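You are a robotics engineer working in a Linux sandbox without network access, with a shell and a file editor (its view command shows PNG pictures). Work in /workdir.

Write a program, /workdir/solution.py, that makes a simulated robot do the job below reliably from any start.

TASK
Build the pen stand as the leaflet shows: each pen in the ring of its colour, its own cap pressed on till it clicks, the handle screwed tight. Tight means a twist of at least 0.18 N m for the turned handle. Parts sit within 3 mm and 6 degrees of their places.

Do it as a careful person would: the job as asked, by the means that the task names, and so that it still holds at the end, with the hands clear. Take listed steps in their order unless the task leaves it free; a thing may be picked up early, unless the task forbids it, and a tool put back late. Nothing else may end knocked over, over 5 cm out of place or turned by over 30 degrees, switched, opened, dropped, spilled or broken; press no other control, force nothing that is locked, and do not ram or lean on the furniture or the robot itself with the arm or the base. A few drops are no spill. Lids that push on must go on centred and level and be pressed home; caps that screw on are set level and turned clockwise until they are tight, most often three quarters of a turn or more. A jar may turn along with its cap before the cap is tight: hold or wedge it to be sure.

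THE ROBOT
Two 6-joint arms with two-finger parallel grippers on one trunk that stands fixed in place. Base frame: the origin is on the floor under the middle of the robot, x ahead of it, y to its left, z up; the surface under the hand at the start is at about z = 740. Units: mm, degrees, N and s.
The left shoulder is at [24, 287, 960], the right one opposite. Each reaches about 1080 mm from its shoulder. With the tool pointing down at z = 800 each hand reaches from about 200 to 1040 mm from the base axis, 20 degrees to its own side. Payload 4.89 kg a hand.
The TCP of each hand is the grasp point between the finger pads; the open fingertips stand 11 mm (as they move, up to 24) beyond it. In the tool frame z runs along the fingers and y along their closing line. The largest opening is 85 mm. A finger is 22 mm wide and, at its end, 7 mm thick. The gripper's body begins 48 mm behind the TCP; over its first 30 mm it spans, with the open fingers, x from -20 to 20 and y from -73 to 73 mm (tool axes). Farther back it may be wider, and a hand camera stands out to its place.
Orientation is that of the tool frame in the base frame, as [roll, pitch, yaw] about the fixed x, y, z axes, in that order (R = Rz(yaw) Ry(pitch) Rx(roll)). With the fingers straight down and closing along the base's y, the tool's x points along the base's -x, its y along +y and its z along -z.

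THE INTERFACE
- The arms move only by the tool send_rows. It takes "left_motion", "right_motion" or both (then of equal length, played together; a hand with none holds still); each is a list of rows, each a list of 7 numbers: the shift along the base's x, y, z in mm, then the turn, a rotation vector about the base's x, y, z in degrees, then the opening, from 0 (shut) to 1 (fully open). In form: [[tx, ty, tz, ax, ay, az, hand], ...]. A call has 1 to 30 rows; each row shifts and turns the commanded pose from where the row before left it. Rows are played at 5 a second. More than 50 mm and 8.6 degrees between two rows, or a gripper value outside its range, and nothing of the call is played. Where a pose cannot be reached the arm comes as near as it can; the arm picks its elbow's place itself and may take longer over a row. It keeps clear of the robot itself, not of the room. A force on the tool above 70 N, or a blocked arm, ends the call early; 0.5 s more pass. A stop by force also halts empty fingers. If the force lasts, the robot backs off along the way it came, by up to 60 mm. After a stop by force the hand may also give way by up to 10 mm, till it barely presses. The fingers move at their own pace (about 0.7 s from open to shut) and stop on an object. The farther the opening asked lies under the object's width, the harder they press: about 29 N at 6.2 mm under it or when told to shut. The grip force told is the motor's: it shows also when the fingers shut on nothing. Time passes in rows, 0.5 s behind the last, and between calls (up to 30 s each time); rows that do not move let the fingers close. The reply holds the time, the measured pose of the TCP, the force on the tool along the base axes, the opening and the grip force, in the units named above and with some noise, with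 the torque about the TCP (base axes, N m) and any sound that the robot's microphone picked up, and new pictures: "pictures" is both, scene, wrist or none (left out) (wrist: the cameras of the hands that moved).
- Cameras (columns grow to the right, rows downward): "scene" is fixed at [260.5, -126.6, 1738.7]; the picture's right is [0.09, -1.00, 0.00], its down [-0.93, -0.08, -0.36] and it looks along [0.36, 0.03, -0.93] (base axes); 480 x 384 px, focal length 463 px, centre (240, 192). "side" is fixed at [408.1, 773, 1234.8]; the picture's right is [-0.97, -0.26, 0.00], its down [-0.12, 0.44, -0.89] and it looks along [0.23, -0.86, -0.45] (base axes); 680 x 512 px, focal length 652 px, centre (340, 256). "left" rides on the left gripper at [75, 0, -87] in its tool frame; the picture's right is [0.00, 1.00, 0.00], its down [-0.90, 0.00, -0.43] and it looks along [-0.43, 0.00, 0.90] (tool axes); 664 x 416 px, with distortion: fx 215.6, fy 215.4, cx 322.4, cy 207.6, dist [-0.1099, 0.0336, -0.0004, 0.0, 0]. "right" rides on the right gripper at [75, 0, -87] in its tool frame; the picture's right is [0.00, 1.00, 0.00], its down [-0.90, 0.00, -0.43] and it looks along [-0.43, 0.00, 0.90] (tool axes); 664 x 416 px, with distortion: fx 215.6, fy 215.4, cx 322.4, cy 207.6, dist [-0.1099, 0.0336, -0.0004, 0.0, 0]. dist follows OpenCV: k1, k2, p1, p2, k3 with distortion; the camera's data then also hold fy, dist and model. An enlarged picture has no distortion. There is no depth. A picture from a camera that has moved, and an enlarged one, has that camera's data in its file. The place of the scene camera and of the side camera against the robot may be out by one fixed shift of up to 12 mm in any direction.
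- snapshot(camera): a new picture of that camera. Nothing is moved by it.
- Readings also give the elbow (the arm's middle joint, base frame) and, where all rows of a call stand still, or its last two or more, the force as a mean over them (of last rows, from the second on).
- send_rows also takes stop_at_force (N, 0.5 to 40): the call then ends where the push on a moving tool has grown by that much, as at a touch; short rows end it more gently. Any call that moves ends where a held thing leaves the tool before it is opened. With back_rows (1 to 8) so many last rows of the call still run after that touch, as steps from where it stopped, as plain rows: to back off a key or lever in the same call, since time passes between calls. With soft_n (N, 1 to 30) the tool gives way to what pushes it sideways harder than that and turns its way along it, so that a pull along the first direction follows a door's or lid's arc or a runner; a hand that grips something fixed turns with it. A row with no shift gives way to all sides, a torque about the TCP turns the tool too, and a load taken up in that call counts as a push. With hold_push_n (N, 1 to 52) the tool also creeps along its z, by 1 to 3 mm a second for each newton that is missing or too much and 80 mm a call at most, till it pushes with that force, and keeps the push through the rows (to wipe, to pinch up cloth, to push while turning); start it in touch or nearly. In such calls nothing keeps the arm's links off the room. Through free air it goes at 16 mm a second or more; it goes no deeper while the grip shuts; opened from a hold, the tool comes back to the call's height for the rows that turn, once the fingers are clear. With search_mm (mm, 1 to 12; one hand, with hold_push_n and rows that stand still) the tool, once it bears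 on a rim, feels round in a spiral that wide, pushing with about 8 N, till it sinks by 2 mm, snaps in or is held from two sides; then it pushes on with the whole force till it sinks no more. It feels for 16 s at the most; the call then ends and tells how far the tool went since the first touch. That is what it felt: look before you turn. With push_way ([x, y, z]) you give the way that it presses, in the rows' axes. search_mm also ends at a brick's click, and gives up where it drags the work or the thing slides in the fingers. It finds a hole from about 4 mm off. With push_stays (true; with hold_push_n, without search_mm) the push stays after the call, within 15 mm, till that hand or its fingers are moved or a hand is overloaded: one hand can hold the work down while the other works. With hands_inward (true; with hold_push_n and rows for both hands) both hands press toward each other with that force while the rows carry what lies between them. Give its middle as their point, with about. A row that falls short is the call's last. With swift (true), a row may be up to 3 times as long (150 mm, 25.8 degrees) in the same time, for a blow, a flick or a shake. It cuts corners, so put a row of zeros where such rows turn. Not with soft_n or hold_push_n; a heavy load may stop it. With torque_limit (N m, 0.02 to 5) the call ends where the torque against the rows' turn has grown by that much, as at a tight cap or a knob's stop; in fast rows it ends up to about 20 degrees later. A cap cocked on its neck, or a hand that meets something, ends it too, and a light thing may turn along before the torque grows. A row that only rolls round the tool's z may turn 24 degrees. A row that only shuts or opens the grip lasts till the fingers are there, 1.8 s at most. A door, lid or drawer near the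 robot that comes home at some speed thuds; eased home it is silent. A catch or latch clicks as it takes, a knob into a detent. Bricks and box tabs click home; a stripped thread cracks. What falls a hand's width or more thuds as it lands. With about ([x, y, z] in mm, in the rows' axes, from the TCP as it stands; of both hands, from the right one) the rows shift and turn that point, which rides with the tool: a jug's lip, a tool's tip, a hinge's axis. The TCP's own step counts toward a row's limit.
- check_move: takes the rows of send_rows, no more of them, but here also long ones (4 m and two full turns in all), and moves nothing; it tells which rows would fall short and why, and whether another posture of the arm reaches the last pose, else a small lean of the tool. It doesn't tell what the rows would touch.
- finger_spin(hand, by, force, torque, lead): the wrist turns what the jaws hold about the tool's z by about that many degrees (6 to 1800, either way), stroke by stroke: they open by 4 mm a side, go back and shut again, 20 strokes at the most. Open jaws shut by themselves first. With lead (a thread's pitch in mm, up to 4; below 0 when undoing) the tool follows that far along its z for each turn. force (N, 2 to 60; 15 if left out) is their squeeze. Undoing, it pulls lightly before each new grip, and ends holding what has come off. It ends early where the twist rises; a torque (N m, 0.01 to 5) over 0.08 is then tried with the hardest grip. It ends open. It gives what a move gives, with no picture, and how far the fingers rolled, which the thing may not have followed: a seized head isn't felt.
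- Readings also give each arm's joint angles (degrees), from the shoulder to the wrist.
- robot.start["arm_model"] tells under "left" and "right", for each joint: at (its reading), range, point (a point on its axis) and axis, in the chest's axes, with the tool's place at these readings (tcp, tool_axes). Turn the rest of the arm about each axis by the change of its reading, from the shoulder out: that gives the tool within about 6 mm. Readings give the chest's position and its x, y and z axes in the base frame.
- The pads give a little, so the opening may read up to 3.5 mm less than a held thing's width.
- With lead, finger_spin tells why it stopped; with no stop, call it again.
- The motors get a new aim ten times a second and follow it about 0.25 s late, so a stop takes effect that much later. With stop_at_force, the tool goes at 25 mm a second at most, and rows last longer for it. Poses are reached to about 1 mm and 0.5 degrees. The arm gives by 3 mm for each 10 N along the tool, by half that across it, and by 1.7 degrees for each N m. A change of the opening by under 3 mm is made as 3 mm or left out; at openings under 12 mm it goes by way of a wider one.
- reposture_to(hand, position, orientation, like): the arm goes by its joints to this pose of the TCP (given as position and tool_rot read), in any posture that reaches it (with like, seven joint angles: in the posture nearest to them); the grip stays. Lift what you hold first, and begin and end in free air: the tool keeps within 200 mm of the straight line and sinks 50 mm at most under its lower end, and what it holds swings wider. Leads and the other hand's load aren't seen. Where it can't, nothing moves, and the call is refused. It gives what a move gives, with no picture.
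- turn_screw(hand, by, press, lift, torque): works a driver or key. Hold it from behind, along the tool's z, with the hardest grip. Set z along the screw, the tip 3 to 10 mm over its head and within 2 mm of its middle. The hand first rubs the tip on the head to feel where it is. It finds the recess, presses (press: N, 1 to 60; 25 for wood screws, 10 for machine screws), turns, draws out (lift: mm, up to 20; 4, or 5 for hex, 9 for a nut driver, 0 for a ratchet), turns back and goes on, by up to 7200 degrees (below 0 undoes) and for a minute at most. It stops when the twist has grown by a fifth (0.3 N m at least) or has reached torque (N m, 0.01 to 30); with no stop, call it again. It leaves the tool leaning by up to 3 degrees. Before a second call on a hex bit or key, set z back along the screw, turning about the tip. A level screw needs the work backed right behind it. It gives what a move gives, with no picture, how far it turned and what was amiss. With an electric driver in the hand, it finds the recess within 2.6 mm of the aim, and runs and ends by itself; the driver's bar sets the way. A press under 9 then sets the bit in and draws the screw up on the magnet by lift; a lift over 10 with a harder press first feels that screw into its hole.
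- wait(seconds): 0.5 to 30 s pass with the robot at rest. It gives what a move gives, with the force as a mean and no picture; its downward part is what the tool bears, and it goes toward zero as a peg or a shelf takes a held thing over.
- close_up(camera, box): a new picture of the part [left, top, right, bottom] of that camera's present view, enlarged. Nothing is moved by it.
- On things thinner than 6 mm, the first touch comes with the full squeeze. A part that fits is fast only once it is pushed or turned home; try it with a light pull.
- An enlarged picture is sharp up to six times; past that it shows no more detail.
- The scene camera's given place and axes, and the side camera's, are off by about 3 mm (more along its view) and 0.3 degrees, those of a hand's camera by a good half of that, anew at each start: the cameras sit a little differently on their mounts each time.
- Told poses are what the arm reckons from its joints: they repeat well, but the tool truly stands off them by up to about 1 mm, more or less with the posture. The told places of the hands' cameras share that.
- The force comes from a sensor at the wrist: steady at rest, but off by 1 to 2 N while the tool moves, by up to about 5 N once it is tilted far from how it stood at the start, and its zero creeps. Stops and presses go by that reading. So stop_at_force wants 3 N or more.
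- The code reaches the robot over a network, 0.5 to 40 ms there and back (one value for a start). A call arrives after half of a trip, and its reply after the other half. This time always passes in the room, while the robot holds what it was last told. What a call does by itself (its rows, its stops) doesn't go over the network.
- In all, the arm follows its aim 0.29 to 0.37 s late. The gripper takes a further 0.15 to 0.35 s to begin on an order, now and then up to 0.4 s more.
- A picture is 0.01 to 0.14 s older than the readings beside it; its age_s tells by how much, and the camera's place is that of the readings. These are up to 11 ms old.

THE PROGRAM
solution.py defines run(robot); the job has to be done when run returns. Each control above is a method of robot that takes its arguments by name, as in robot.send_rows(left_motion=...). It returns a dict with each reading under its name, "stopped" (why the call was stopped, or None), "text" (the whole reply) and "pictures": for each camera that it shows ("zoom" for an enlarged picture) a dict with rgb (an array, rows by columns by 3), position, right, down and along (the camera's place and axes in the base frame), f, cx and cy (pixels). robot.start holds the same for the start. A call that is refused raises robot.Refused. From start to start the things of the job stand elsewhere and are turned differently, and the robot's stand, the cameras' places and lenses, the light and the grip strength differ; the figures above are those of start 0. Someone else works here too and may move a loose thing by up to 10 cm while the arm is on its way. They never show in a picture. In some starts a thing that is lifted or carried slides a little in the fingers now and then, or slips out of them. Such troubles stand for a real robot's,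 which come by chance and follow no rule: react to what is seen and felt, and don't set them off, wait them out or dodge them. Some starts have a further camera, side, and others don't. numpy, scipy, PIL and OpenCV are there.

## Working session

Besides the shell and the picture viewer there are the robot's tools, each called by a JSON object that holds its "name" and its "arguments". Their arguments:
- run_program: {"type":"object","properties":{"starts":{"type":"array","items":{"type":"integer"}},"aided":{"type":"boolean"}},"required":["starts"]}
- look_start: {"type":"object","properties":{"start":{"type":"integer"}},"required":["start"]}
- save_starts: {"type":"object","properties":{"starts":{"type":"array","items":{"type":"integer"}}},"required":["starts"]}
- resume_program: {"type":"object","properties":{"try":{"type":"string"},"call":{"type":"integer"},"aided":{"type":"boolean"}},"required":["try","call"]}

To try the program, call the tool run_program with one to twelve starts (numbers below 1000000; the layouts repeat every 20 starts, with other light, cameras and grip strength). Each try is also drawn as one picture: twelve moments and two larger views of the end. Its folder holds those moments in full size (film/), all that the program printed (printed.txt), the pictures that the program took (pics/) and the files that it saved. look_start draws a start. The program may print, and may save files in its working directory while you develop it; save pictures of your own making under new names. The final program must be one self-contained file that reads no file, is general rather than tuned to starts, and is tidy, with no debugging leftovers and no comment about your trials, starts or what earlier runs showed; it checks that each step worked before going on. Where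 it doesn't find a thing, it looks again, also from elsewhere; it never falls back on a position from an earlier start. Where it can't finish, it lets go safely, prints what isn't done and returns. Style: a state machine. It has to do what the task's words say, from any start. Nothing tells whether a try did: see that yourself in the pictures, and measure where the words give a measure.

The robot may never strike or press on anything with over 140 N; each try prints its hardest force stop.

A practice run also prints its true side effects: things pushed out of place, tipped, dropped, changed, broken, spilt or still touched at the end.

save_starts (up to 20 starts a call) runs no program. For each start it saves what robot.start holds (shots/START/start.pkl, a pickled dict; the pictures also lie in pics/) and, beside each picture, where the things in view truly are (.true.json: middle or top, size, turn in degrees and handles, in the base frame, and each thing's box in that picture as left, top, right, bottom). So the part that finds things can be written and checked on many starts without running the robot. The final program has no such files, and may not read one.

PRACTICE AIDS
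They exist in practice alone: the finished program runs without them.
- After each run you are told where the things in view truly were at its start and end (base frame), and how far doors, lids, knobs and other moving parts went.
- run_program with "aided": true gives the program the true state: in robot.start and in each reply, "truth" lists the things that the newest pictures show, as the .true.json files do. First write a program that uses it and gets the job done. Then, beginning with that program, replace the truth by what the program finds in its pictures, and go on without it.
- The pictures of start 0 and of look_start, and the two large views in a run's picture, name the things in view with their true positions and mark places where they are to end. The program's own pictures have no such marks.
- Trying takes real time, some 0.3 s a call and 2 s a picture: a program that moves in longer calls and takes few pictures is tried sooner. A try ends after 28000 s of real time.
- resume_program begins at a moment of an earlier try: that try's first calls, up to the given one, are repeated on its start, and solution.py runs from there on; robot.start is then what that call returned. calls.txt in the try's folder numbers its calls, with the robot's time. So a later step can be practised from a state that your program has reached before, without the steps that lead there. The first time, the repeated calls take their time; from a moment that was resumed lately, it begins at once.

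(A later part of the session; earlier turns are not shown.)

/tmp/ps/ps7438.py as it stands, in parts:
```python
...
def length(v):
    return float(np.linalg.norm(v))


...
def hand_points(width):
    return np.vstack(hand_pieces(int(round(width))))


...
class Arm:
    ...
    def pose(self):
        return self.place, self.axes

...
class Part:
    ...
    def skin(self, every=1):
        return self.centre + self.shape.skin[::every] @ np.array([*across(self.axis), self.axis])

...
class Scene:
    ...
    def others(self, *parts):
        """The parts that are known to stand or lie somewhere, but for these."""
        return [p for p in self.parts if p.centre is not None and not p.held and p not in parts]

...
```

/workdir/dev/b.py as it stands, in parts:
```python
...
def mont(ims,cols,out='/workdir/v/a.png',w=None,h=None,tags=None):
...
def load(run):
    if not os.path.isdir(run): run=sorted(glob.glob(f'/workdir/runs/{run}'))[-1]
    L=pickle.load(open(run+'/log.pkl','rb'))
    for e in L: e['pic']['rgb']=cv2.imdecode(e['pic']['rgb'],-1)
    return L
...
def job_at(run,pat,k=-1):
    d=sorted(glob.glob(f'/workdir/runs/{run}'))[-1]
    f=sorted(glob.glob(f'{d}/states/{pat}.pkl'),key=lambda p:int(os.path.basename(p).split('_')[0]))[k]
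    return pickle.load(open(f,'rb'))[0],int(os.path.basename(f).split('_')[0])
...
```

```bash
cd /workdir/dev; sed -n '/^6[6-9] /,/^79 /p' ../runs/028_start34/trace.txt | cut -c1-250; grep -E '^10[0-9] ' ../runs/028_start34/trace.txt | cut -c1-250; cat > t30.py <<'E'
from b import *
L=load('028_start34')
E=[e for e in L if 66<e['n']<78 or 100<e['n']<111]
for e in E: print(e['n'],e['tag'],e['cam'],e['pic']['rgb'].shape,np.round(e['pic']['position']),e['state']['left_tool_rot'],[(t['centre'],t['yaw']) for t in e['truth'].values() if t['name']=='red pen cap'])
mont([e['pic']['rgb'] for e in E],3,w=560,h=350,tags=[str(e['n'])+e['cam'] for e in E])
for n in (70,104):
    j,_=job_at('028_start34',f'{n}_pick'); g=j.grasp
    print(g.pose[0],g.pose[1],g.opening,g.cost,g.part.centre,g.part.axis,j.scene.base.centre,j.scene.tray)
    for p in j.scene.others(j.part):
        if length(p.centre-g.pose[0])<150:
            pts=g.pose[0]+UP*11+hand_points(g.opening)@g.pose[1].T
            print(p,p.centre,np.linalg.norm(pts[::3,None]-p.skin(31),axis=-1).min())
E
python t30.py
```

```text
67 t107.9 send l 9 [41.0,-224.7,-117.3] o85.0  -> [730.7,134.2,873.5] F [-1.6,-0.4,-0.6] w 85.1  
69 t110.2 send l 7 [1.4,91.1,-0.4] o85.0  -> [733.0,225.4,872.5] F [-1.3,-1.0,-1.2] w 85.1  
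71 t117.5 send l 30 [-5.8,-44.0,34.9] o29.2  -> [727.5,182.7,907.3] F [-0.7,0.2,0.1] w 29.7  
72 t118.5 send l 2 [-0.2,-1.6,0.0] o29.2  -> [726.9,180.4,906.8] F [-0.7,-0.4,-0.6] w 29.7  
73 t123.6 send l 22 [0.1,-0.6,-100.4] o29.2 {'stop_at_force': 10} -> [727.4,181.0,806.5] F [-0.5,-0.4,0.5] w 29.7  
75 t126.3 send l 12 [-2.2,-0.8,-28.7] o29.2 {'stop_at_force': 5.0} -> [726.3,180.5,788.6] F [-0.5,0.5,-0.3] w 29.0 stopped in row 10 (left hand): the force on the tool changed by as muc 
76 t127.7 send l 2 [0.0,0.0,0.0] o35.0  -> [726.0,180.7,788.9] F [1.2,1.9,0.2] w 35.3  
77 t129.2 send l 4 [-0.5,-0.0,45.0] o35.0  -> [724.7,179.8,834.0] F [-0.2,-0.2,-1.0] w 35.3  
78 t135.4 send l 27 [-34.6,179.3,156.7] o35.0  -> [690.9,359.3,989.7] F [0.3,-0.5,-1.1] w 35.3  
81 t139.6 send l 16 [-141.8,-90.4,-44.0] o85.0  -> [548.9,269.5,947.0] F [-0.1,0.1,-0.3] w 85.1  
83 t141.9 send l 7 [240.2,-0.6,-1.3] o85.0  -> [788.6,268.7,944.8] F [-0.5,-0.5,-0.4] w 85.1  
85 t145.4 send l 13 [-29.5,-49.8,0.9] o85.0  -> [758.3,219.0,946.3] F [-0.2,-0.5,-0.2] w 85.1  
87 t147.3 send l 5 [0.8,179.9,-0.6] o85.0  -> [759.3,399.4,945.9] F [-0.4,-0.6,-0.1] w 85.1  
89 t149.1 send l 5 [-70.2,-40.5,44.8] o85.0  -> [688.9,358.9,990.4] F [0.6,-0.4,-0.7] w 85.1  
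91 t153.2 send r 16 [-141.7,89.6,-45.4] o85.0  -> [549.1,-110.0,945.8] F [-0.4,0.0,-0.2] w 85.1  
93 t155.5 send r 7 [239.6,-0.6,-0.3] o85.0  -> [788.3,-111.0,946.2] F [-0.9,0.2,0.0] w 85.1  
95 t158.9 send r 13 [-29.6,50.4,-0.7] o85.0  -> [758.9,-60.3,944.6] F [-0.2,0.0,-0.2] w 85.1  
97 t161.0 send r 6 [-0.2,-180.3,0.9] o85.0  -> [758.3,-240.2,945.9] F [-0.4,0.6,0.1] w 85.1  
99 t162.8 send r 5 [-69.6,39.6,44.6] o85.0  -> [689.0,-200.7,991.2] F [-0.2,-1.1,0.0] w 85.1  
101 t179.6 send l 9 [43.0,-224.4,-117.5] o85.0  -> [732.0,134.3,873.3] F [-1.9,-0.3,0.1] w 85.1  
103 t181.9 send l 7 [-0.1,90.9,-0.8] o85.0  -> [731.8,224.8,872.1] F [-1.1,-1.3,-1.2] w 85.1  
105 t185.7 send l 10 [-26.6,-45.2,21.1] o29.2  -> [705.8,179.9,893.7] F [0.5,-0.1,-0.5] w 29.7  
106 t190.0 send l 18 [-0.6,-0.3,-81.7] o29.2 {'stop_at_force': 10} -> [706.0,180.2,812.1] F [0.3,0.2,-0.2] w 29.7  
108 t192.8 send l 14 [-6.2,-0.7,-32.7] o29.2 {'stop_at_force': 5.0} -> [702.5,179.0,793.3] F [0.6,0.0,1.1] w 30.0 stopped in row 11 (left hand): the force on the tool changed by as muc 
109 t194.3 send l 2 [0.0,0.0,0.0] o36.0  -> [702.5,179.4,793.2] F [0.4,1.5,-0.3] w 35.6  
110 t195.8 send l 4 [7.2,0.2,44.4] o36.0  -> [709.8,179.2,837.0] F [-0.1,-0.1,-0.8] w 36.0  
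111 t197.9 send l 7 [-20.7,179.7,153.7] o36.0  -> [688.3,359.2,991.0] F [0.8,-0.8,-1.2] w 36.0  
114 t202.2 send l 16 [-139.4,-90.2,-45.3] o85.0  -> [549.3,269.0,946.0] F [0.2,-0.4,-0.7] w 85.1  
116 t204.5 send l 7 [239.6,-0.0,-0.3] o85.0  -> [788.3,269.2,945.0] F [-0.7,-0.2,0.0] w 85.1  
118 t208.0 send l 13 [-29.4,-50.2,0.7] o85.0  -> [759.8,219.1,946.4] F [-0.2,-0.5,-0.7] w 85.1  
120 t209.9 send l 5 [-0.9,179.9,-0.7] o85.0  -> [759.0,399.1,946.0] F [-0.1,-0.8,-0.2] w 85.1  
122 t211.6 send l 5 [-70.1,-40.1,44.7] o85.0  -> [689.0,358.9,990.9] F [0.6,0.1,-1.0] w 85.1  
124 t215.7 send r 16 [-140.6,90.1,-45.7] o85.0  -> [548.1,-111.2,946.2] F [-0.4,0.4,-0.2] w 85.1  
126 t217.9 send r 7 [240.4,0.6,-0.7] o85.0  -> [788.9,-110.4,945.7] F [-0.6,0.0,-0.2] w 85.1  
128 t221.4 send r 13 [-30.4,49.8,-0.2] o85.0  -> [758.9,-61.5,945.2] F [0.0,0.4,-0.2] w 85.1  
130 t223.2 send r 5 [-0.4,-179.1,0.3] o85.0  -> [758.6,-240.5,945.8] F [-0.5,-0.2,-0.4] w 85.1  
132 t224.9 send r 5 [-70.1,39.9,44.7] o85.0  -> [688.6,-200.3,990.6] F [-0.6,-0.8,0.5] w 85.1  
134 t255.2 send r 8 [74.6,-5.8,-130.7] o85.0  -> [763.7,-206.3,859.7] F [0.5,1.3,0.5] w 85.1  
136 t257.2 send r 6 [-0.5,-52.7,-0.0] o85.0  -> [762.6,-258.4,859.4] F [-0.7,-0.3,0.5] w 85.1  
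138 t259.1 send r 5 [-40.1,26.2,-30.7] o35.5  -> [722.6,-232.0,829.2] F [0.4,0.0,-0.4] w 35.6  
140 t262.6 send r 14 [-0.3,-0.2,-32.5] o35.5 {'stop_at_force': 5.0} -> [722.4,-232.2,796.2] F [-0.4,0.1,0.1] w 35.6  
141 t264.1 send r 2 [0.0,0.0,0.0] o0.0  -> [722.4,-232.2,796.2] F [-0.6,0.3,0.0] w 23.8  
142 t265.5 send r 4 [0.0,-0.0,32.0] o0.0  -> [722.6,-232.1,829.0] F [0.1,-0.1,-1.1] w 23.8  
143 t268.9 send r 12 [-23.9,311.5,80.2] o0.0  -> [698.9,79.6,909.0] F [0.1,-0.3,-0.4] w 23.8  
146 t270.3 send r 2 [1.4,0.5,-0.8] o0.0  -> [700.4,79.5,908.1] F [-0.2,-0.4,-0.8] w 23.8  
147 t271.4 send r 2 [-0.1,0.6,-8.9] o0.0  -> [700.0,80.6,899.4] F [-0.3,0.0,-0.2] w 23.8  
148 t278.0 send r 30 [0.2,-0.4,-73.1] o0.0 {'stop_at_force': 6} -> [700.3,80.7,827.6] F [0.2,0.4,-0.1] w 23.8  
149 t279.6 send r 7 [0.1,-0.1,-17.1] o0.0 {'stop_at_force': 6} -> [700.6,80.9,820.3] F [-0.2,0.4,0.5] w 23.8 stopped in row 5 (right hand): the force on the tool changed by as muc 
150 t281.0 send r 2 [0.0,0.0,0.0] o33.8  -> [700.5,80.9,820.2] F [0.4,0.2,0.0] w 33.7  
151 t282.5 send r 4 [0.2,0.1,38.0] o33.8  -> [700.5,80.9,858.9] F [-0.1,0.0,-0.6] w 33.7  
152 t283.8 send r 3 [0.0,0.0,50.0] o33.8  -> [700.6,80.8,908.2] F [-0.2,0.3,-1.0] w 33.7  
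155 t308.5 send r 8 [-11.0,-281.1,82.3] o33.8  -> [689.1,-201.1,991.2] F [-1.1,-0.9,0.3] w 33.7  
156 t310.9 send l 6 [145.0,5.0,-138.9] o85.0  -> [834.0,363.5,852.3] F [-1.0,-0.7,-0.8] w 85.1  
158 t315.0 send l 16 [-61.6,20.7,-2.3] o85.0  -> [772.5,385.1,848.7] F [-1.3,-0.7,-0.7] w 85.1  
160 t318.9 send l 15 [20.6,-48.3,-39.1] o39.3  -> [793.4,337.2,809.2] F [-0.2,-0.3,-0.4] w 39.6  
162 t322.1 send l 5 [40.8,26.4,42.3] o85.0  -> [834.3,363.4,852.3] F [-0.9,-0.8,-1.2] w 85.1  
164 t326.2 send l 16 [-62.0,21.1,-2.6] o85.0  -> [773.0,384.3,849.0] F [-1.2,-1.3,-0.8] w 85.1  
166 t330.9 send l 18 [85.3,-11.1,-18.0] o85.0  -> [857.5,373.1,829.7] F [-0.4,-0.2,-1.1] w 85.1  
168 t332.8 send l 4 [18.7,-5.2,-18.6] o85.0  -> [876.0,367.6,811.5] F [0.9,-0.3,-0.6] w 85.1  
170 t337.5 send l 14 [-148.0,-30.2,20.4] o39.3  -> [728.5,337.9,832.2] F [0.1,-0.6,-0.9] w 39.3  
171 t339.4 send l 6 [-0.5,-0.5,-22.6] o39.3 {'stop_at_force': 10} -> [728.2,337.4,809.6] F [-0.2,-0.5,-0.3] w 39.3  
173 t342.4 send l 11 [0.4,-0.4,-26.0] o39.3 {'stop_at_force': 5.0} -> [728.0,337.1,783.5] F [-0.5,-0.3,-0.4] w 39.3  
174 t343.8 send l 2 [0.0,0.0,0.0] o0.0  -> [727.9,337.0,783.6] F [-0.3,-0.3,0.2] w 27.1  
175 t345.3 send l 4 [0.0,-0.0,32.0] o0.0  -> [727.5,337.1,815.0] F [-0.3,-0.5,-1.3] w 27.1  
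176 t349.0 send l 14 [-28.0,-258.0,104.7] o0.0  -> [699.8,79.6,919.6] F [0.1,-0.2,-0.6] w 27.1  
177 t350.8 send l 6 [-0.3,-0.5,-23.0] o0.0 {'stop_at_force': 10} -> [699.2,79.1,896.8] F [0.2,-0.5,-0.8] w 27.1  
180 t352.2 send l 2 [0.4,0.7,-0.5] o0.0  -> [700.0,79.6,896.5] F [-0.2,-0.4,-1.0] w 27.1  
181 t353.2 send l 2 [-0.4,0.2,-9.2] o0.0  -> [699.3,80.3,887.6] F [-0.1,-0.7,-0.8] w 27.1  
182 t357.7 send l 21 [0.3,-0.5,-50.3] o0.0 {'stop_at_force': 6} -> [699.5,80.1,847.4] F [-0.2,-0.9,0.3] w 27.1 stopped in row 20 (left hand): the force on the tool changed by as muc 
185 t359.7 send l 5 [0.0,0.0,3.0] o0.0  -> [699.4,80.4,849.8] F [-0.2,-0.5,-1.4] w 27.1  
186 t360.7 send l 2 [0.1,-0.3,-4.4] o0.0 {'stop_at_force': 6} -> [700.0,79.7,847.5] F [-0.3,-0.1,2.1] w 27.1  
189 t362.2 send l 2 [0.0,0.0,0.0] o37.1  -> [699.9,79.6,846.2] F [-0.2,-0.7,-0.8] w 37.6  
190 t363.7 send l 4 [-0.5,-0.2,38.0] o37.1  -> [699.0,79.1,884.1] F [-0.6,-0.5,-1.2] w 37.6  
191 t364.9 send l 3 [0.0,0.0,50.0] o37.1  -> [699.1,79.3,933.5] F [-0.1,-0.3,-1.1] w 37.6  
194 t391.6 send l 8 [-23.1,192.7,-32.7] o85.0  -> [675.8,271.7,901.4] F [-1.0,-1.4,-0.9] w 85.1  
196 t393.8 send l 7 [0.1,-67.3,-0.3] o85.0  -> [675.4,204.2,900.8] F [-1.2,-0.5,-0.8] w 85.1  
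198 t398.5 send l 17 [-30.8,34.3,18.3] o28.0  -> [644.5,238.6,919.3] F [-0.1,-1.0,-0.9] w 28.4  
199 t399.7 send l 3 [0.1,-0.1,-7.5] o28.0 {'stop_at_force': 10} -> [645.1,238.0,911.9] F [-0.2,-0.3,-0.4] w 28.4  
201 t406.1 send l 28 [-0.7,0.9,-68.1] o28.0 {'stop_at_force': 5.0} -> [644.8,238.5,845.0] F [-0.4,-1.0,-0.3] w 28.4  
202 t407.8 send l 2 [0.0,0.0,0.0] o0.0  -> [644.8,238.5,845.0] F [0.0,-0.6,-0.2] w 15.8  
203 t409.2 send l 4 [0.0,0.0,32.0] o0.0  -> [644.9,238.6,876.9] F [0.0,-0.2,-1.0] w 15.8  
204 t412.8 send l 14 [5.5,-159.1,104.5] o0.0  -> [650.6,79.3,980.5] F [-0.3,-0.2,-1.1] w 15.8  
205 t414.7 send l 6 [-0.2,0.2,-23.1] o0.0 {'stop_at_force': 10} -> [650.6,78.7,958.4] F [-0.3,-0.3,-0.5] w 15.8  
208 t416.2 send l 2 [-0.5,0.6,-2.4] o0.0  -> [649.8,79.4,955.3] F [-0.1,-0.6,-0.4] w 15.8  
209 t417.4 send l 3 [0.3,-0.1,-36.3] o0.0  -> [649.6,79.4,919.3] F [-0.5,-0.7,-0.4] w 15.8  
210 t423.5 send l 30 [0.5,-0.1,-74.3] o0.0 {'stop_at_force': 6} -> [649.8,79.6,856.9] F [-0.3,-0.3,0.7] w 15.8 stopped in row 28 (left hand): the force on the tool changed by as muc 
211 t425.0 send l 2 [0.0,0.0,0.0] o25.8  -> [649.8,79.6,856.9] F [-0.4,-0.7,-0.3] w 25.7  
212 t426.4 send l 4 [-0.6,0.3,38.0] o25.8  -> [650.3,79.3,894.9] F [-0.2,-0.7,-1.2] w 25.7  
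213 t427.7 send l 3 [0.0,0.0,50.0] o25.8  -> [649.6,79.5,945.4] F [-0.2,-0.6,-1.3] w 25.7  
216 t456.1 send l 8 [40.2,279.6,45.3] o25.8  -> [689.5,358.9,990.5] F [0.5,-1.0,-0.8] w 25.7  
217 t459.4 send r 9 [165.6,245.3,-149.6] o85.0  -> [854.6,44.9,841.6] F [-1.3,-1.0,0.5] w 85.1  
219 t463.7 send r 17 [-92.0,18.5,48.9] o85.0  -> [761.8,63.6,891.4] F [1.0,1.6,0.0] w 85.1  
221 t468.3 send r 16 [38.5,22.1,-30.2] o29.2  -> [800.6,86.8,861.2] F [-0.7,0.3,0.0] w 29.0  
222 t471.3 send r 12 [-0.3,-1.1,-54.1] o29.2 {'stop_at_force': 10} -> [801.0,85.4,807.1] F [-0.2,0.2,0.1] w 29.0  
224 t474.7 send r 13 [1.8,3.4,-30.2] o29.2 {'stop_at_force': 5.0} -> [802.2,88.8,777.1] F [-0.4,-0.7,0.3] w 29.0  
225 t476.1 send r 2 [0.0,0.0,0.0] o0.0  -> [802.1,88.7,777.5] F [-0.2,-0.1,1.0] w 16.8  
226 t477.6 send r 4 [0.0,0.0,32.0] o0.0  -> [802.2,88.9,809.5] F [0.3,-0.3,-0.5] w 16.8  
227 t481.2 send r 8 [-13.9,-139.9,10.7] o0.0  -> [788.6,-50.5,819.4] F [-0.4,0.3,-0.5] w 16.8  
228 t483.2 send r 7 [-0.3,-0.5,-26.1] o0.0 {'stop_at_force': 10} -> [788.5,-50.5,793.0] F [-0.5,0.1,0.5] w 16.8  
229 t485.2 send r 9 [-0.2,-0.5,-20.7] o0.0 {'stop_at_force': 4} -> [788.0,-51.1,781.3] F [0.0,0.5,0.3] w 16.8 stopped in row 8 (right hand): the force on the tool changed by as muc 
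230 t486.7 send r 2 [0.0,0.0,0.0] o28.8  -> [788.0,-51.1,781.3] F [-0.3,0.9,0.3] w 29.0  
231 t488.1 send r 4 [-13.1,-0.4,35.7] o28.8  -> [775.0,-51.6,817.0] F [0.2,0.2,-0.6] w 29.0  
232 t514.9 send r 7 [-85.6,-148.8,173.5] o28.8  -> [689.7,-199.9,991.1] F [-1.0,-0.9,0.0] w 29.0  
233 t517.1 send l 6 [166.6,-110.5,-88.6] o85.0  -> [855.8,248.0,902.0] F [-1.2,-0.8,-1.5] w 84.8  
235 t519.4 send l 7 [0.2,-67.0,0.1] o85.0  -> [855.9,181.0,902.0] F [-1.7,-0.9,-1.1] w 84.8  
237 t522.1 send l 9 [-31.2,33.6,10.1] o28.0  -> [825.0,214.8,912.5] F [0.1,-1.4,-0.7] w 28.4  
239 t528.5 send l 28 [-0.8,-0.2,-68.4] o28.0 {'stop_at_force': 5.0} -> [825.2,214.7,845.2] F [-0.4,-1.1,-0.2] w 28.4  
240 t529.9 send l 2 [0.0,0.0,0.0] o0.0  -> [825.2,214.7,845.3] F [-0.2,-1.0,0.0] w 15.8  
241 t531.4 send l 4 [0.0,0.0,32.0] o0.0  -> [824.7,214.6,877.5] F [-0.2,-0.6,-1.2] w 15.8  
242 t534.4 send l 11 [-155.1,-174.5,116.8] o0.0  -> [669.0,40.4,994.5] F [-0.2,-0.9,-0.7] w 15.8  
245 t536.7 send l 5 [-0.1,1.0,-0.9] o0.0  -> [669.2,40.7,993.2] F [-0.1,-1.1,-0.7] w 15.8  
246 t538.3 send l 5 [-0.3,0.7,-73.6] o0.0  -> [668.5,42.2,920.2] F [0.0,-0.8,-0.4] w 15.8  
247 t544.5 send l 30 [0.4,-0.8,-74.6] o0.0 {'stop_at_force': 6} -> [669.2,42.1,857.2] F [0.4,-1.1,0.5] w 15.8 stopped in row 28 (left hand): the force on the tool changed by as muc 
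248 t545.9 send l 2 [0.0,0.0,0.0] o25.8  -> [669.2,42.1,857.2] F [-0.1,-1.1,-0.1] w 25.7  
249 t547.4 send l 4 [0.2,0.5,38.0] o25.8  -> [668.9,42.5,895.1] F [-0.2,-1.0,-1.1] w 25.7  
250 t548.6 send l 3 [0.0,0.0,50.0] o25.8  -> [669.3,42.7,945.4] F [0.1,-0.8,-0.9] w 25.7  
253 t573.5 send l 10 [6.3,370.3,-44.6] o85.0  -> [675.4,412.8,900.0] F [-1.0,-1.5,-1.2] w 85.1  
255 t575.8 send l 7 [0.1,-67.4,1.1] o85.0  -> [675.6,346.0,901.4] F [-1.2,-1.3,-1.2] w 85.1  
257 t580.2 send l 17 [-30.7,33.5,17.3] o28.0  -> [644.1,378.8,918.5] F [0.3,-1.1,-0.9] w 28.4  
258 t581.4 send l 3 [0.8,0.7,-6.7] o28.0 {'stop_at_force': 10} -> [645.3,379.7,911.6] F [0.1,-0.9,-0.2] w 28.4  
260 t587.8 send l 28 [-0.8,0.2,-67.8] o28.0 {'stop_at_force': 5.0} -> [645.4,379.9,844.6] F [0.1,-1.1,-0.5] w 28.4  
261 t589.2 send l 2 [0.0,0.0,0.0] o0.0  -> [645.4,379.9,844.5] F [0.2,-1.3,-0.4] w 15.8  
262 t590.7 send l 4 [0.0,0.0,32.0] o0.0  -> [645.2,380.0,876.9] F [0.2,-0.9,-1.7] w 15.8  
263 t593.3 send l 7 [16.5,-87.4,107.4] o29.8  -> [661.5,292.9,984.1] F [-0.4,-0.3,-1.0] w 29.7  heard: thud
264 t595.0 send l 2 [0.0,0.0,0.0] o0.0  -> [661.4,292.7,984.0] F [-0.2,-0.5,-0.9] w 0.0  
265 t596.0 send l 2 [0.0,0.0,0.0] o0.0  -> [661.4,292.7,984.0] F [0.1,-0.5,-0.8] w 0.0  
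266 t597.9 send l 2 [0.0,0.0,0.0] o6.0  -> [661.4,292.7,984.0] F [-0.2,-0.3,-0.6] w 5.9  
267 t599.3 send l 4 [0.2,-0.2,45.0] o6.0  -> [662.0,292.2,1028.8] F [-0.4,-0.9,-1.0] w 5.9  
268 t602.0 send l 10 [27.8,67.0,-38.1] o6.0  -> [690.2,358.9,991.5] F [0.7,-0.9,-1.1] w 5.9  
271 t606.4 send l 16 [-141.2,-89.6,-45.8] o85.0  -> [549.0,269.2,945.1] F [0.4,-0.7,-0.8] w 85.1  
273 t608.6 send l 7 [240.0,0.1,0.6] o85.0  -> [788.9,269.3,945.5] F [0.1,-1.1,-0.7] w 85.1  
275 t612.1 send l 13 [-29.9,-50.0,0.2] o85.0  -> [759.3,218.5,945.5] F [0.4,-1.2,-0.9] w 85.1  
277 t614.1 send l 6 [-0.3,180.8,0.2] o85.0  -> [758.6,399.6,945.6] F [0.0,-1.4,-1.3] w 85.1  
279 t615.9 send l 5 [-69.6,-40.3,45.1] o85.0  -> [688.9,359.2,990.9] F [1.0,-0.7,-1.4] w 85.1  
281 t619.9 send r 16 [-141.2,89.7,-45.2] o85.0  -> [548.5,-110.3,946.0] F [0.5,0.0,0.0] w 84.8  
283 t623.1 send r 7 [240.1,-0.0,-0.5] o85.0  -> [788.3,-110.3,945.3] F [-0.2,0.2,0.1] w 84.8  
285 t626.5 send r 13 [-29.7,50.0,0.2] o85.0  -> [758.7,-60.3,945.6] F [0.3,-0.4,0.1] w 84.8  
287 t628.6 send r 6 [-0.1,-180.0,-0.1] o85.0  -> [758.1,-240.7,945.5] F [-0.1,0.9,-0.4] w 84.8  
289 t630.4 send r 5 [-69.5,40.4,45.0] o85.0  -> [688.7,-200.2,991.6] F [-0.8,-0.6,0.3] w 84.8  
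291 t653.3 send l 5 [-13.3,54.5,-90.0] o85.0  -> [675.8,413.8,900.8] F [-0.9,-1.1,-1.6] w 85.1  
293 t655.5 send l 7 [-0.1,-68.0,0.7] o85.0  -> [675.9,345.5,901.3] F [-1.3,-1.2,-1.3] w 85.1  
295 t659.9 send l 17 [-30.9,33.8,17.8] o28.0  -> [644.0,379.4,919.3] F [0.2,-1.2,-0.7] w 28.4  
296 t661.2 send l 3 [1.0,-0.1,-7.3] o28.0 {'stop_at_force': 10} -> [645.9,379.4,911.8] F [-0.1,-1.0,-0.5] w 28.4  
298 t667.5 send l 28 [-1.2,0.5,-67.8] o28.0 {'stop_at_force': 5.0} -> [645.8,379.5,844.9] F [0.1,-1.1,-0.8] w 28.4  
299 t669.2 send l 2 [0.0,0.0,0.0] o0.0  -> [645.9,379.5,845.0] F [-0.1,-1.1,-0.6] w 15.8  
300 t670.6 send l 4 [0.0,0.0,32.0] o0.0  -> [645.5,379.2,877.0] F [0.2,-1.3,-1.4] w 15.8  
301 t674.3 send l 14 [65.3,-348.7,117.1] o0.0  -> [711.1,30.4,994.1] F [-0.4,-0.2,-1.4] w 15.8  
304 t676.0 send l 2 [0.3,-0.0,-0.7] o0.0  -> [711.0,30.4,994.1] F [-0.4,-0.6,-1.2] w 15.8  
305 t677.7 send l 5 [0.4,-0.0,-74.7] o0.0  -> [711.8,30.4,918.8] F [0.3,-0.8,-0.7] w 15.8  
< truncated lines 150-379 >
....2,38.0] o26.8  -> [710.7,128.5,926.1] F [-1.3,-0.4,-1.4] w 27.1  
642 t1356.8 send l 2 [0.2,-0.5,9.0] o26.8  -> [710.5,128.3,935.2] F [-0.9,-0.8,-1.5] w 27.1  
643 t1358.1 send l 3 [0.0,0.0,50.0] o26.8  -> [711.1,128.2,985.6] F [-1.3,-0.5,-1.1] w 27.1  
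646 t1361.2 send l 6 [-111.5,70.5,-63.6] o85.0  -> [598.9,198.1,922.5] F [-1.9,-1.2,-0.5] w 85.1  
647 t1365.5 send l 18 [0.7,0.6,-83.7] o85.0 {'stop_at_force': 10} -> [599.3,198.1,838.4] F [-2.3,-1.1,-0.8] w 85.1  
649 t1368.6 send l 11 [97.1,79.2,-21.8] o85.0  -> [696.1,277.2,817.1] F [1.0,0.3,-1.1] w 85.1  
651 t1373.5 send l 19 [-125.8,-34.0,1.6] o29.2  -> [570.2,243.0,818.8] F [-0.8,-0.7,-1.1] w 29.7  
652 t1375.3 send l 6 [0.1,0.2,-23.5] o29.2 {'stop_at_force': 10} -> [570.0,243.1,794.9] F [-0.8,-1.0,-0.8] w 29.7  
654 t1378.5 send l 12 [0.9,0.3,-28.2] o29.2 {'stop_at_force': 5.0} -> [571.0,242.4,765.2] F [-1.4,-0.8,-0.8] w 29.7  
655 t1379.9 send l 2 [0.0,0.0,0.0] o0.0  -> [571.0,242.4,765.1] F [-1.6,-0.5,-0.5] w 17.5  
656 t1381.4 send l 4 [0.0,0.0,32.0] o0.0  -> [571.2,242.6,797.4] F [-1.0,-1.0,-1.1] w 17.5  
657 t1384.0 send l 9 [-61.5,-144.5,-14.6] o0.0  -> [509.5,98.0,783.7] F [0.5,0.3,-1.4] w 17.5  
658 t1386.5 send r 9 [-180.7,215.4,-146.5] o35.5  -> [509.1,14.3,845.2] F [-0.7,-1.7,0.9] w 36.3  
661 t1388.1 send r 2 [0.3,27.6,-27.9] o35.5  -> [508.9,41.6,816.5] F [-0.7,-1.5,1.0] w 36.3  
662 t1390.1 send r 7 [0.3,19.0,-17.6] o35.5 {'stop_at_force': 5.0} -> [509.7,60.5,799.4] F [-1.1,-1.9,1.0] w 36.3  
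663 t1391.8 send r 2 [0.0,0.0,0.0] o0.0  -> [509.7,60.2,799.2] F [-1.0,-2.8,0.8] w 17.2  
664 t1393.2 send l 2 [0.0,0.0,0.0] o33.5  -> [509.6,98.4,784.0] F [0.1,0.1,-1.5] w 33.7  
665 t1394.9 send l 5 [-0.1,42.3,42.6] o33.5  -> [509.6,140.3,825.9] F [-0.5,-0.5,-1.8] w 33.7  
666 t1398.6 send l 15 [180.1,218.8,164.8] o33.5  -> [690.6,359.1,991.1] F [-0.8,-0.7,-1.3] w 33.7  
667 t1402.1 send r 13 [158.8,58.1,154.8] o0.0  -> [668.3,119.1,954.0] F [0.0,0.1,-0.1] w 16.8  
670 t1403.8 send r 2 [0.9,-0.3,-0.7] o0.0  -> [669.3,119.1,953.4] F [0.0,0.5,-0.3] w 16.8  
671 t1404.9 send r 2 [-0.1,-0.3,-15.8] o0.0  -> [669.4,118.4,937.1] F [0.0,0.3,-0.1] w 16.8  
672 t1409.2 send r 21 [-0.2,0.4,-50.2] o0.0 {'stop_at_force': 6} -> [669.2,118.1,899.5] F [0.1,0.6,0.7] w 16.8 stopped in row 19 (right hand): the force on the tool changed by as mu 
673 t1411.0 send r 6 [0.0,0.0,0.0] o0.0 {'hold_push_n': 17} -> [669.3,118.4,898.0] F [0.1,0.7,16.8] w 16.8  heard: snap
674 t1412.9 send r 2 [0.0,0.0,0.0] o26.8  -> [669.7,118.8,897.8] F [-0.2,0.6,-0.4] w 27.1  
675 t1414.3 send r 4 [-0.1,-0.0,38.0] o26.8  -> [669.1,118.1,927.0] F [0.4,0.9,-0.4] w 27.1  
676 t1415.4 send r 2 [0.5,0.7,8.8] o26.8  -> [669.8,118.5,935.9] F [0.5,0.6,-0.7] w 27.1  
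677 t1416.7 send r 3 [0.0,0.0,50.0] o26.8  -> [669.7,118.4,985.4] F [0.5,0.6,-0.9] w 27.1  
680 t1430.3 send r 9 [18.9,-319.3,5.1] o26.8  -> [688.6,-200.0,990.7] F [-0.4,-0.6,0.6] w 27.1  
681 t1432.9 send l 6 [57.2,-144.6,-143.0] o85.0  -> [747.1,214.0,848.9] F [-2.1,-0.8,-1.2] w 85.1  
683 t1437.7 send l 20 [-76.5,-4.9,20.7] o85.0  -> [670.6,209.1,868.5] F [-1.8,-1.3,-1.0] w 85.1  
685 t1454.5 send l 24 [14.0,-23.3,46.3] o0.0  -> [683.7,186.9,915.4] F [0.4,0.2,-1.2] w 0.0  
686 t1459.5 send l 22 [0.9,-1.1,-102.6] o0.0 {'stop_at_force': 10} -> [683.5,185.4,812.2] F [0.6,-0.3,-0.2] w 0.0  
687 t1462.6 send l 12 [1.1,0.4,-29.4] o0.0 {'stop_at_force': 5.0} -> [684.7,185.0,783.6] F [0.2,-0.1,-0.1] w 0.0  
688 t1469.3 send l 30 [74.0,-0.0,1.0] o0.0 {'stop_at_force': 5.0} -> [759.8,184.7,783.4] F [-0.5,-0.2,-1.1] w 0.0  
689 t1470.9 send l 5 [-3.0,0.0,35.0] o0.0  -> [757.0,185.1,818.6] F [0.5,-0.2,-1.0] w 0.0  
690 t1476.5 send l 11 [61.2,28.9,29.9] o85.0  -> [817.8,213.2,848.2] F [-2.0,-1.6,-1.9] w 85.1  
692 t1482.3 send l 24 [-3.9,-14.7,10.8] o85.0  -> [813.7,199.2,859.0] F [-1.0,-1.0,-0.3] w 85.1  
693 t1483.3 send l 2 [0.2,-0.7,-4.7] o85.0 {'stop_at_force': 10} -> [814.2,198.9,854.1] F [-1.0,-0.7,-0.7] w 85.1  
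695 t1486.0 send l 7 [-27.8,-22.9,-36.9] o52.4  -> [786.4,175.8,818.5] F [-1.0,-0.9,-0.8] w 52.5  
696 t1487.5 send l 4 [0.0,0.2,-14.0] o52.4 {'stop_at_force': 10} -> [786.8,176.0,803.5] F [-1.0,-1.1,-0.6] w 52.5  
698 t1490.6 send l 12 [-0.8,0.2,-27.6] o52.4 {'stop_at_force': 5.0} -> [785.2,176.1,775.9] F [-1.3,-0.9,-0.7] w 52.5  
699 t1492.9 send l 2 [0.0,0.0,0.0] o0.0  -> [785.3,176.3,776.2] F [-1.2,-1.3,-0.8] w 41.2  
700 t1494.4 send l 4 [0.0,0.0,32.0] o0.0  -> [785.0,176.2,808.3] F [-1.4,-1.2,-1.4] w 41.2  
701 t1496.7 send l 7 [4.0,92.6,9.0] o0.0  -> [788.9,269.0,817.5] F [-1.1,-1.8,-0.9] w 41.2  
702 t1498.7 send l 7 [0.1,-0.2,-25.3] o0.0 {'stop_at_force': 10} -> [789.1,268.7,792.1] F [-1.4,-1.4,-0.8] w 41.2  
703 t1501.2 send l 9 [-0.1,0.1,-20.9] o0.0 {'stop_at_force': 4} -> [789.4,269.0,776.1] F [-1.2,-1.4,-0.5] w 41.2 stopped in row 9 (left hand): the force on the tool changed by as much 
704 t1502.9 send l 2 [0.0,0.0,0.0] o53.2  -> [789.4,269.0,776.1] F [-1.7,-1.3,-0.9] w 53.1  
705 t1504.3 send l 4 [-0.1,0.0,38.0] o53.2  -> [789.3,268.9,814.5] F [-1.2,-0.7,-1.6] w 53.1  
706 t1508.9 send l 17 [28.6,-30.5,36.2] o85.0  -> [817.9,238.0,851.0] F [-2.9,-1.3,-2.0] w 85.1  
708 t1511.4 send l 8 [6.2,67.7,-4.8] o85.0  -> [824.3,306.8,846.4] F [-2.0,-2.0,-1.7] w 85.1  
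710 t1513.7 send l 7 [-23.9,-38.8,-40.1] o29.2  -> [799.7,267.6,806.4] F [-1.3,-1.1,-0.5] w 29.7  
712 t1516.8 send l 12 [1.2,0.2,-28.7] o29.2 {'stop_at_force': 5.0} -> [801.1,267.4,776.8] F [-1.3,-1.5,-1.0] w 29.7  
713 t1518.3 send l 2 [0.0,0.0,0.0] o0.0  -> [801.1,267.4,776.7] F [-1.9,-1.1,-0.6] w 17.5  
714 t1519.7 send l 4 [0.0,0.0,32.0] o0.0  -> [801.2,267.4,809.3] F [-1.4,-1.5,-1.5] w 17.5  
715 t1524.9 send l 22 [-292.2,-168.5,8.7] o0.0  -> [509.8,98.7,818.1] F [-0.2,-0.2,-2.0] w 17.5  
716 t1527.4 send l 9 [-0.8,0.2,-35.4] o0.0 {'stop_at_force': 10} -> [509.2,98.2,782.2] F [-0.3,-0.5,-1.7] w 17.5  
717 t1529.9 send r 9 [-179.5,214.2,-148.1] o35.5  -> [509.8,13.6,842.8] F [-0.8,-1.8,1.2] w 35.3  
720 t1531.6 send r 2 [-0.6,27.1,-25.5] o35.5  -> [508.7,41.3,816.7] F [-1.0,-2.2,0.8] w 35.3  
721 t1533.8 send r 7 [0.4,17.6,-18.3] o35.5 {'stop_at_force': 5.0} -> [509.6,58.0,798.5] F [-0.9,-1.8,0.5] w 35.3  
722 t1535.2 send r 2 [0.0,0.0,0.0] o0.0  -> [509.6,58.0,798.5] F [-0.8,-1.5,0.9] w 16.8  
723 t1536.8 send l 2 [0.0,0.0,0.0] o33.5  -> [509.2,98.2,782.3] F [-0.5,-0.4,-1.9] w 33.7  
724 t1538.3 send l 4 [-0.0,42.6,42.2] o33.5  -> [508.8,140.8,825.1] F [-0.3,-0.5,-2.5] w 33.7  
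725 t1542.1 send l 15 [180.2,217.9,165.6] o33.5  -> [689.7,359.7,989.7] F [-1.2,-1.2,-1.9] w 33.7  
726 t1545.5 send r 13 [139.5,21.4,156.0] o0.0  -> [649.2,79.9,954.5] F [0.5,-0.6,-1.3] w 16.8  
729 t1547.5 send r 3 [0.5,-0.4,-0.8] o0.0  -> [649.3,79.6,953.8] F [-0.2,0.6,-0.5] w 16.8  
730 t1548.5 send r 2 [0.4,-0.1,-15.8] o0.0  -> [649.6,79.6,937.9] F [-0.1,0.3,-0.6] w 16.8  
731 t1552.9 send r 21 [0.1,-0.1,-50.6] o0.0 {'stop_at_force': 6} -> [650.0,79.6,899.9] F [0.5,0.5,1.3] w 16.8 stopped in row 19 (right hand): the force on the tool changed by as mu 
732 t1554.7 send r 6 [0.0,0.0,0.0] o0.0 {'hold_push_n': 17} -> [650.3,80.2,898.5] F [-0.5,-0.4,16.4] w 16.8  heard: snap
733 t1557.0 send r 2 [0.0,0.0,0.0] o26.8  -> [650.1,80.0,898.8] F [0.1,0.3,-0.6] w 27.1  
734 t1558.5 send r 4 [-0.5,0.0,38.0] o26.8  -> [649.6,79.0,927.0] F [0.1,0.1,-1.1] w 27.1  
735 t1559.5 send r 2 [-0.0,1.0,9.8] o26.8  -> [649.7,80.6,937.5] F [0.6,0.8,-0.7] w 27.1  
736 t1560.8 send r 3 [0.0,0.0,50.0] o26.8  -> [649.4,80.5,987.2] F [-0.1,0.7,-0.9] w 27.1  
739 t1564.7 send r 10 [230.5,-299.0,-130.4] o85.0  -> [879.9,-219.1,856.9] F [0.0,0.7,0.2] w 84.8  
741 t1568.7 send r 16 [-27.2,-30.7,-0.2] o85.0  -> [853.1,-247.8,856.8] F [1.3,1.7,-0.5] w 84.8  
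743 t1571.9 send r 11 [4.5,23.0,-44.6] o27.8  -> [857.0,-225.4,811.7] F [0.1,-0.2,-0.6] w 28.1  
745 t1575.5 send r 14 [-3.8,4.0,-32.6] o27.8 {'stop_at_force': 5.0} -> [852.5,-221.0,780.0] F [0.3,-0.1,-0.6] w 28.1  
746 t1576.9 send r 2 [0.0,0.0,0.0] o0.0  -> [852.5,-221.0,780.0] F [0.5,0.0,-0.2] w 15.8  
747 t1578.4 send r 4 [0.0,0.0,32.0] o0.0  -> [852.6,-221.1,811.6] F [0.5,0.0,-1.7] w 15.8  
748 t1581.8 send r 13 [-286.6,239.2,20.9] o29.8  -> [565.0,18.4,832.7] F [-1.0,-1.8,0.3] w 29.7  
749 t1583.2 send r 2 [0.0,0.0,0.0] o0.0  -> [565.0,18.4,832.7] F [-0.6,-2.0,0.3] w 0.0  
750 t1584.3 send r 2 [0.0,0.0,0.0] o0.0  -> [565.0,18.4,832.7] F [-0.6,-1.6,0.5] w 0.0  
751 t1585.5 send r 2 [0.0,0.0,0.0] o6.0  -> [565.0,18.4,832.7] F [-0.6,-1.8,0.4] w 5.9  
752 t1587.0 send r 4 [0.7,-28.0,35.2] o6.0  -> [566.1,-10.2,867.2] F [-0.5,-1.0,-0.4] w 5.9  
753 t1590.3 send r 13 [122.5,-190.6,123.3] o6.0  -> [688.6,-200.9,991.2] F [-0.4,-0.5,0.1] w 5.9  
756 t1595.0 send r 16 [-138.9,90.1,-45.7] o85.0  -> [549.4,-110.4,946.0] F [1.0,0.2,-0.8] w 85.1  
758 t1597.3 send r 7 [240.3,-0.4,-0.5] o85.0  -> [788.8,-111.8,946.1] F [0.2,-0.3,-1.1] w 85.1  
760 t1600.8 send r 13 [-29.1,51.0,-0.6] o85.0  -> [760.3,-59.6,944.4] F [0.2,-0.5,-0.7] w 85.1  
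762 t1602.9 send r 6 [-0.6,-181.2,1.1] o85.0  -> [759.5,-240.4,945.7] F [0.0,0.7,-0.5] w 85.1  
764 t1604.6 send r 5 [-69.8,39.6,44.8] o85.0  -> [690.0,-200.9,990.4] F [-0.2,-1.3,-0.2] w 85.1  
766 t1608.7 send l 16 [-139.4,-90.2,-44.1] o85.0  -> [549.3,269.4,947.2] F [-0.9,-1.1,-1.0] w 84.8  
768 t1611.0 send l 7 [240.7,-0.6,-1.5] o85.0  -> [790.2,268.8,944.6] F [-1.9,-1.5,-0.9] w 84.8  
770 t1614.5 send l 13 [-30.2,-50.0,1.1] o85.0  -> [760.6,217.8,946.1] F [-1.2,-1.4,-0.6] w 84.8  
772 t1616.5 send l 6 [-0.6,181.0,-0.4] o85.0  -> [760.0,399.0,945.4] F [-1.5,-1.8,-1.1] w 84.8  
774 t1618.3 send l 5 [-70.0,-40.2,45.3] o85.0  -> [689.8,359.2,990.3] F [-0.6,-1.1,-1.0] w 84.8  
776 t1622.2 send r 7 [-137.4,171.9,-143.0] o85.0  -> [552.3,-28.8,847.7] F [0.7,0.9,0.0] w 85.1  
778 t1626.3 send r 16 [-17.2,84.8,-75.6] o85.0  -> [535.5,56.8,772.6] F [1.4,1.5,0.0] w 85.1  
780 t1632.5 send r 25 [-14.8,-99.4,33.0] o27.8  -> [521.5,-42.4,806.0] F [0.1,0.4,-0.7] w 28.4  
781 t1633.6 send r 2 [-0.8,-0.2,-1.5] o27.8 {'stop_at_force': 10} -> [520.2,-41.9,804.2] F [0.6,0.2,-0.7] w 28.1  
783 t1637.1 send r 14 [1.2,-1.3,-33.3] o27.8 {'stop_at_force': 5.0} -> [522.0,-43.9,770.3] F [0.5,0.2,-0.1] w 28.1  
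784 t1638.6 send r 2 [0.0,0.0,0.0] o0.0  -> [521.9,-43.9,770.3] F [-0.1,0.1,-0.1] w 15.5  
785 t1640.0 send r 4 [0.0,0.0,32.0] o0.0  -> [521.9,-44.1,802.7] F [0.3,0.1,-1.4] w 15.5  
786 t1643.0 send r 11 [-12.2,109.8,13.6] o0.0  -> [509.4,66.5,816.6] F [-1.5,-2.0,0.7] w 15.5  
787 t1645.3 send l 8 [-180.8,-195.4,-103.3] o45.3  -> [509.4,163.8,886.7] F [0.6,-0.3,-1.6] w 45.9  
790 t1647.1 send l 2 [-0.4,-24.5,-18.3] o45.3  -> [508.9,139.3,868.4] F [0.0,-0.4,-1.4] w 45.9  
791 t1649.6 send l 9 [0.3,-23.5,-24.7] o45.3 {'stop_at_force': 5.0} -> [509.0,115.2,844.8] F [0.0,0.0,-1.7] w 45.9  
792 t1651.2 send l 2 [0.0,0.0,0.0] o0.0  -> [509.0,115.6,844.2] F [-0.1,0.6,-1.2] w 27.1  
793 t1652.7 send r 2 [0.0,0.0,0.0] o31.2  -> [509.7,65.8,816.9] F [-1.0,-1.5,0.9] w 31.4  
794 t1654.1 send r 4 [-0.0,-42.5,42.4] o31.2  -> [509.5,23.6,858.4] F [-1.0,-1.5,0.8] w 31.4  
795 t1657.8 send r 15 [180.2,-224.4,132.1] o31.2  -> [690.4,-199.6,990.6] F [-1.0,-0.8,-0.2] w 31.4  
796 t1661.3 send l 13 [190.5,-36.6,171.4] o0.0  -> [699.4,79.0,1016.6] F [-1.9,-1.4,-0.6] w 27.1  
799 t1663.4 send l 2 [-0.3,0.5,-1.2] o0.0  -> [699.1,79.8,1014.9] F [-1.1,-1.0,-1.2] w 27.1  
800 t1664.8 send l 4 [0.0,-0.3,-52.2] o0.0  -> [699.7,79.7,962.4] F [-1.4,-1.4,-0.3] w 27.1  
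801 t1667.0 send l 12 [-0.6,-0.2,-28.7] o0.0 {'stop_at_force': 6} -> [699.8,80.0,947.6] F [-2.4,0.8,-0.3] w 27.1 stopped in row 8 (left hand): the force on the tool changed by as much 
802 t1668.5 send l 4 [0.0,0.0,0.0] o0.0 {'hold_push_n': 8} -> [699.7,79.8,947.6] F [-3.2,3.6,8.0] w 27.1  
803 t1672.3 send l 14 [0.0,0.0,0.0] o0.0 {'hold_push_n': 8, 'torque_limit': 0.15} -> [700.5,80.1,947.2] F [-0.3,0.9,7.5] w 27.1  
804 t1735.7 fing l {'by': 1800, 'force': 20, 'torque': 0.24, 'lead': 1} -> [701.0,80.3,945.4] F [-1.0,-0.8,-0.8] w 41.2  
805 t1782.4 fing l {'by': 1800, 'force': 20, 'torque': 0.24, 'lead': 1} -> [699.9,80.2,944.5] F [-0.8,-1.1,-1.3] w 41.2 the twist at the wrist rose to the torque asked for 
806 t1783.8 send l 2 [0.0,0.0,0.0] o51.2  -> [699.9,80.1,944.5] F [-1.0,-1.4,-1.2] w 51.2  
807 t1785.3 send l 4 [0.4,-0.3,38.0] o51.2  -> [699.9,79.9,982.6] F [-1.1,-1.3,-0.9] w 51.2  
808 t1786.6 send l 3 [0.0,0.0,50.0] o51.2  -> [699.9,79.9,1032.8] F [-0.5,-0.9,-1.4] w 51.2  
811 t1789.5 send l 8 [-9.9,279.3,-42.1] o51.2  -> [690.2,359.4,990.6] F [-0.4,-1.4,-1.4] w 51.2  
101 t179.6 send l 9 [43.0,-224.4,-117.5] o85.0  -> [732.0,134.3,873.3] F [-1.9,-0.3,0.1] w 85.1  
103 t181.9 send l 7 [-0.1,90.9,-0.8] o85.0  -> [731.8,224.8,872.1] F [-1.1,-1.3,-1.2] w 85.1  
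105 t185.7 send l 10 [-26.6,-45.2,21.1] o29.2  -> [705.8,179.9,893.7] F [0.5,-0.1,-0.5] w 29.7  
106 t190.0 send l 18 [-0.6,-0.3,-81.7] o29.2 {'stop_at_force': 10} -> [706.0,180.2,812.1] F [0.3,0.2,-0.2] w 29.7  
108 t192.8 send l 14 [-6.2,-0.7,-32.7] o29.2 {'stop_at_force': 5.0} -> [702.5,179.0,793.3] F [0.6,0.0,1.1] w 30.0 stopped in row 11 (left hand): the force on the tool changed by as muc 
109 t194.3 send l 2 [0.0,0.0,0.0] o36.0  -> [702.5,179.4,793.2] F [0.4,1.5,-0.3] w 35.6  
68 inspect red cap left (415, 664, 3) [623. 108. 906.] [153.9, 29.4, 173.0] [([715.0, 180.0, 759.0], -90.0)]
70 inspect red cap left (415, 664, 3) [625. 251. 905.] [-153.8, 29.4, -173.0] [([715.0, 180.0, 759.0], -90.0)]
74 pick red cap left (415, 664, 3) [802. 181. 895.] [179.9, -0.5, 0.6] [([715.0, 180.0, 759.0], -90.0)]
102 inspect red cap left (415, 664, 3) [624. 108. 906.] [153.9, 29.4, 173.2] [([715.0, 180.0, 759.0], -90.0)]
104 inspect red cap left (415, 664, 3) [624. 250. 903.] [-154.0, 30.0, -173.0] [([715.0, 180.0, 759.0], -90.0)]
107 pick red cap left (415, 664, 3) [646. 179. 911.] [179.8, -9.5, -179.8] [([715.0, 180.0, 759.0], -90.0)]
[727.11 180.02 777.71] [[ 1.    0.    0.01]
 [ 0.   -1.    0.  ]
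 [ 0.01  0.   -1.  ]] 29.2 1.1233863944050555 [716.3  179.97 759.19] [1.   0.   0.01] [699.91  79.3  775.59] [729.66  79.3  750.59   0.17]
red pen [644.18 238.04 811.59] 48.226968835984394
orange pen [824.25 214.59 811.59] 22.197921945396747
green pen [769.25 214.42 811.59] 15.493028638221109
blue pen [644.03 285.04 811.59] 68.7740777820038
purple pen [644.32 191.04 811.59] 26.99035047165929
yellow cap [807.83  87.25 759.93] 78.14176809293478
[699.58 179.83 779.28] [[-0.99 -0.01 -0.16]
 [-0.01  1.   -0.  ]
 [ 0.16  0.   -0.99]] 29.2 5.599561370468267 [716.19 179.92 759.19] [-1.   -0.01 -0.01] [698.9   79.16 775.59] [729.66  79.3  750.59   0.17]
red pen [644.18 238.04 811.59] 33.8417094022737
orange pen [824.25 214.59 811.59] 55.56034007136071
green pen [769.25 214.42 811.59] 15.45437203847678
blue pen [644.03 285.04 811.59] 52.63383942221151
purple pen [644.32 191.04 811.59] 18.833895248453047
yellow cap [807.95  87.19 759.87] 94.70600206911303
pink cap [567.21 232.99 749.61] 115.22071750247969
```

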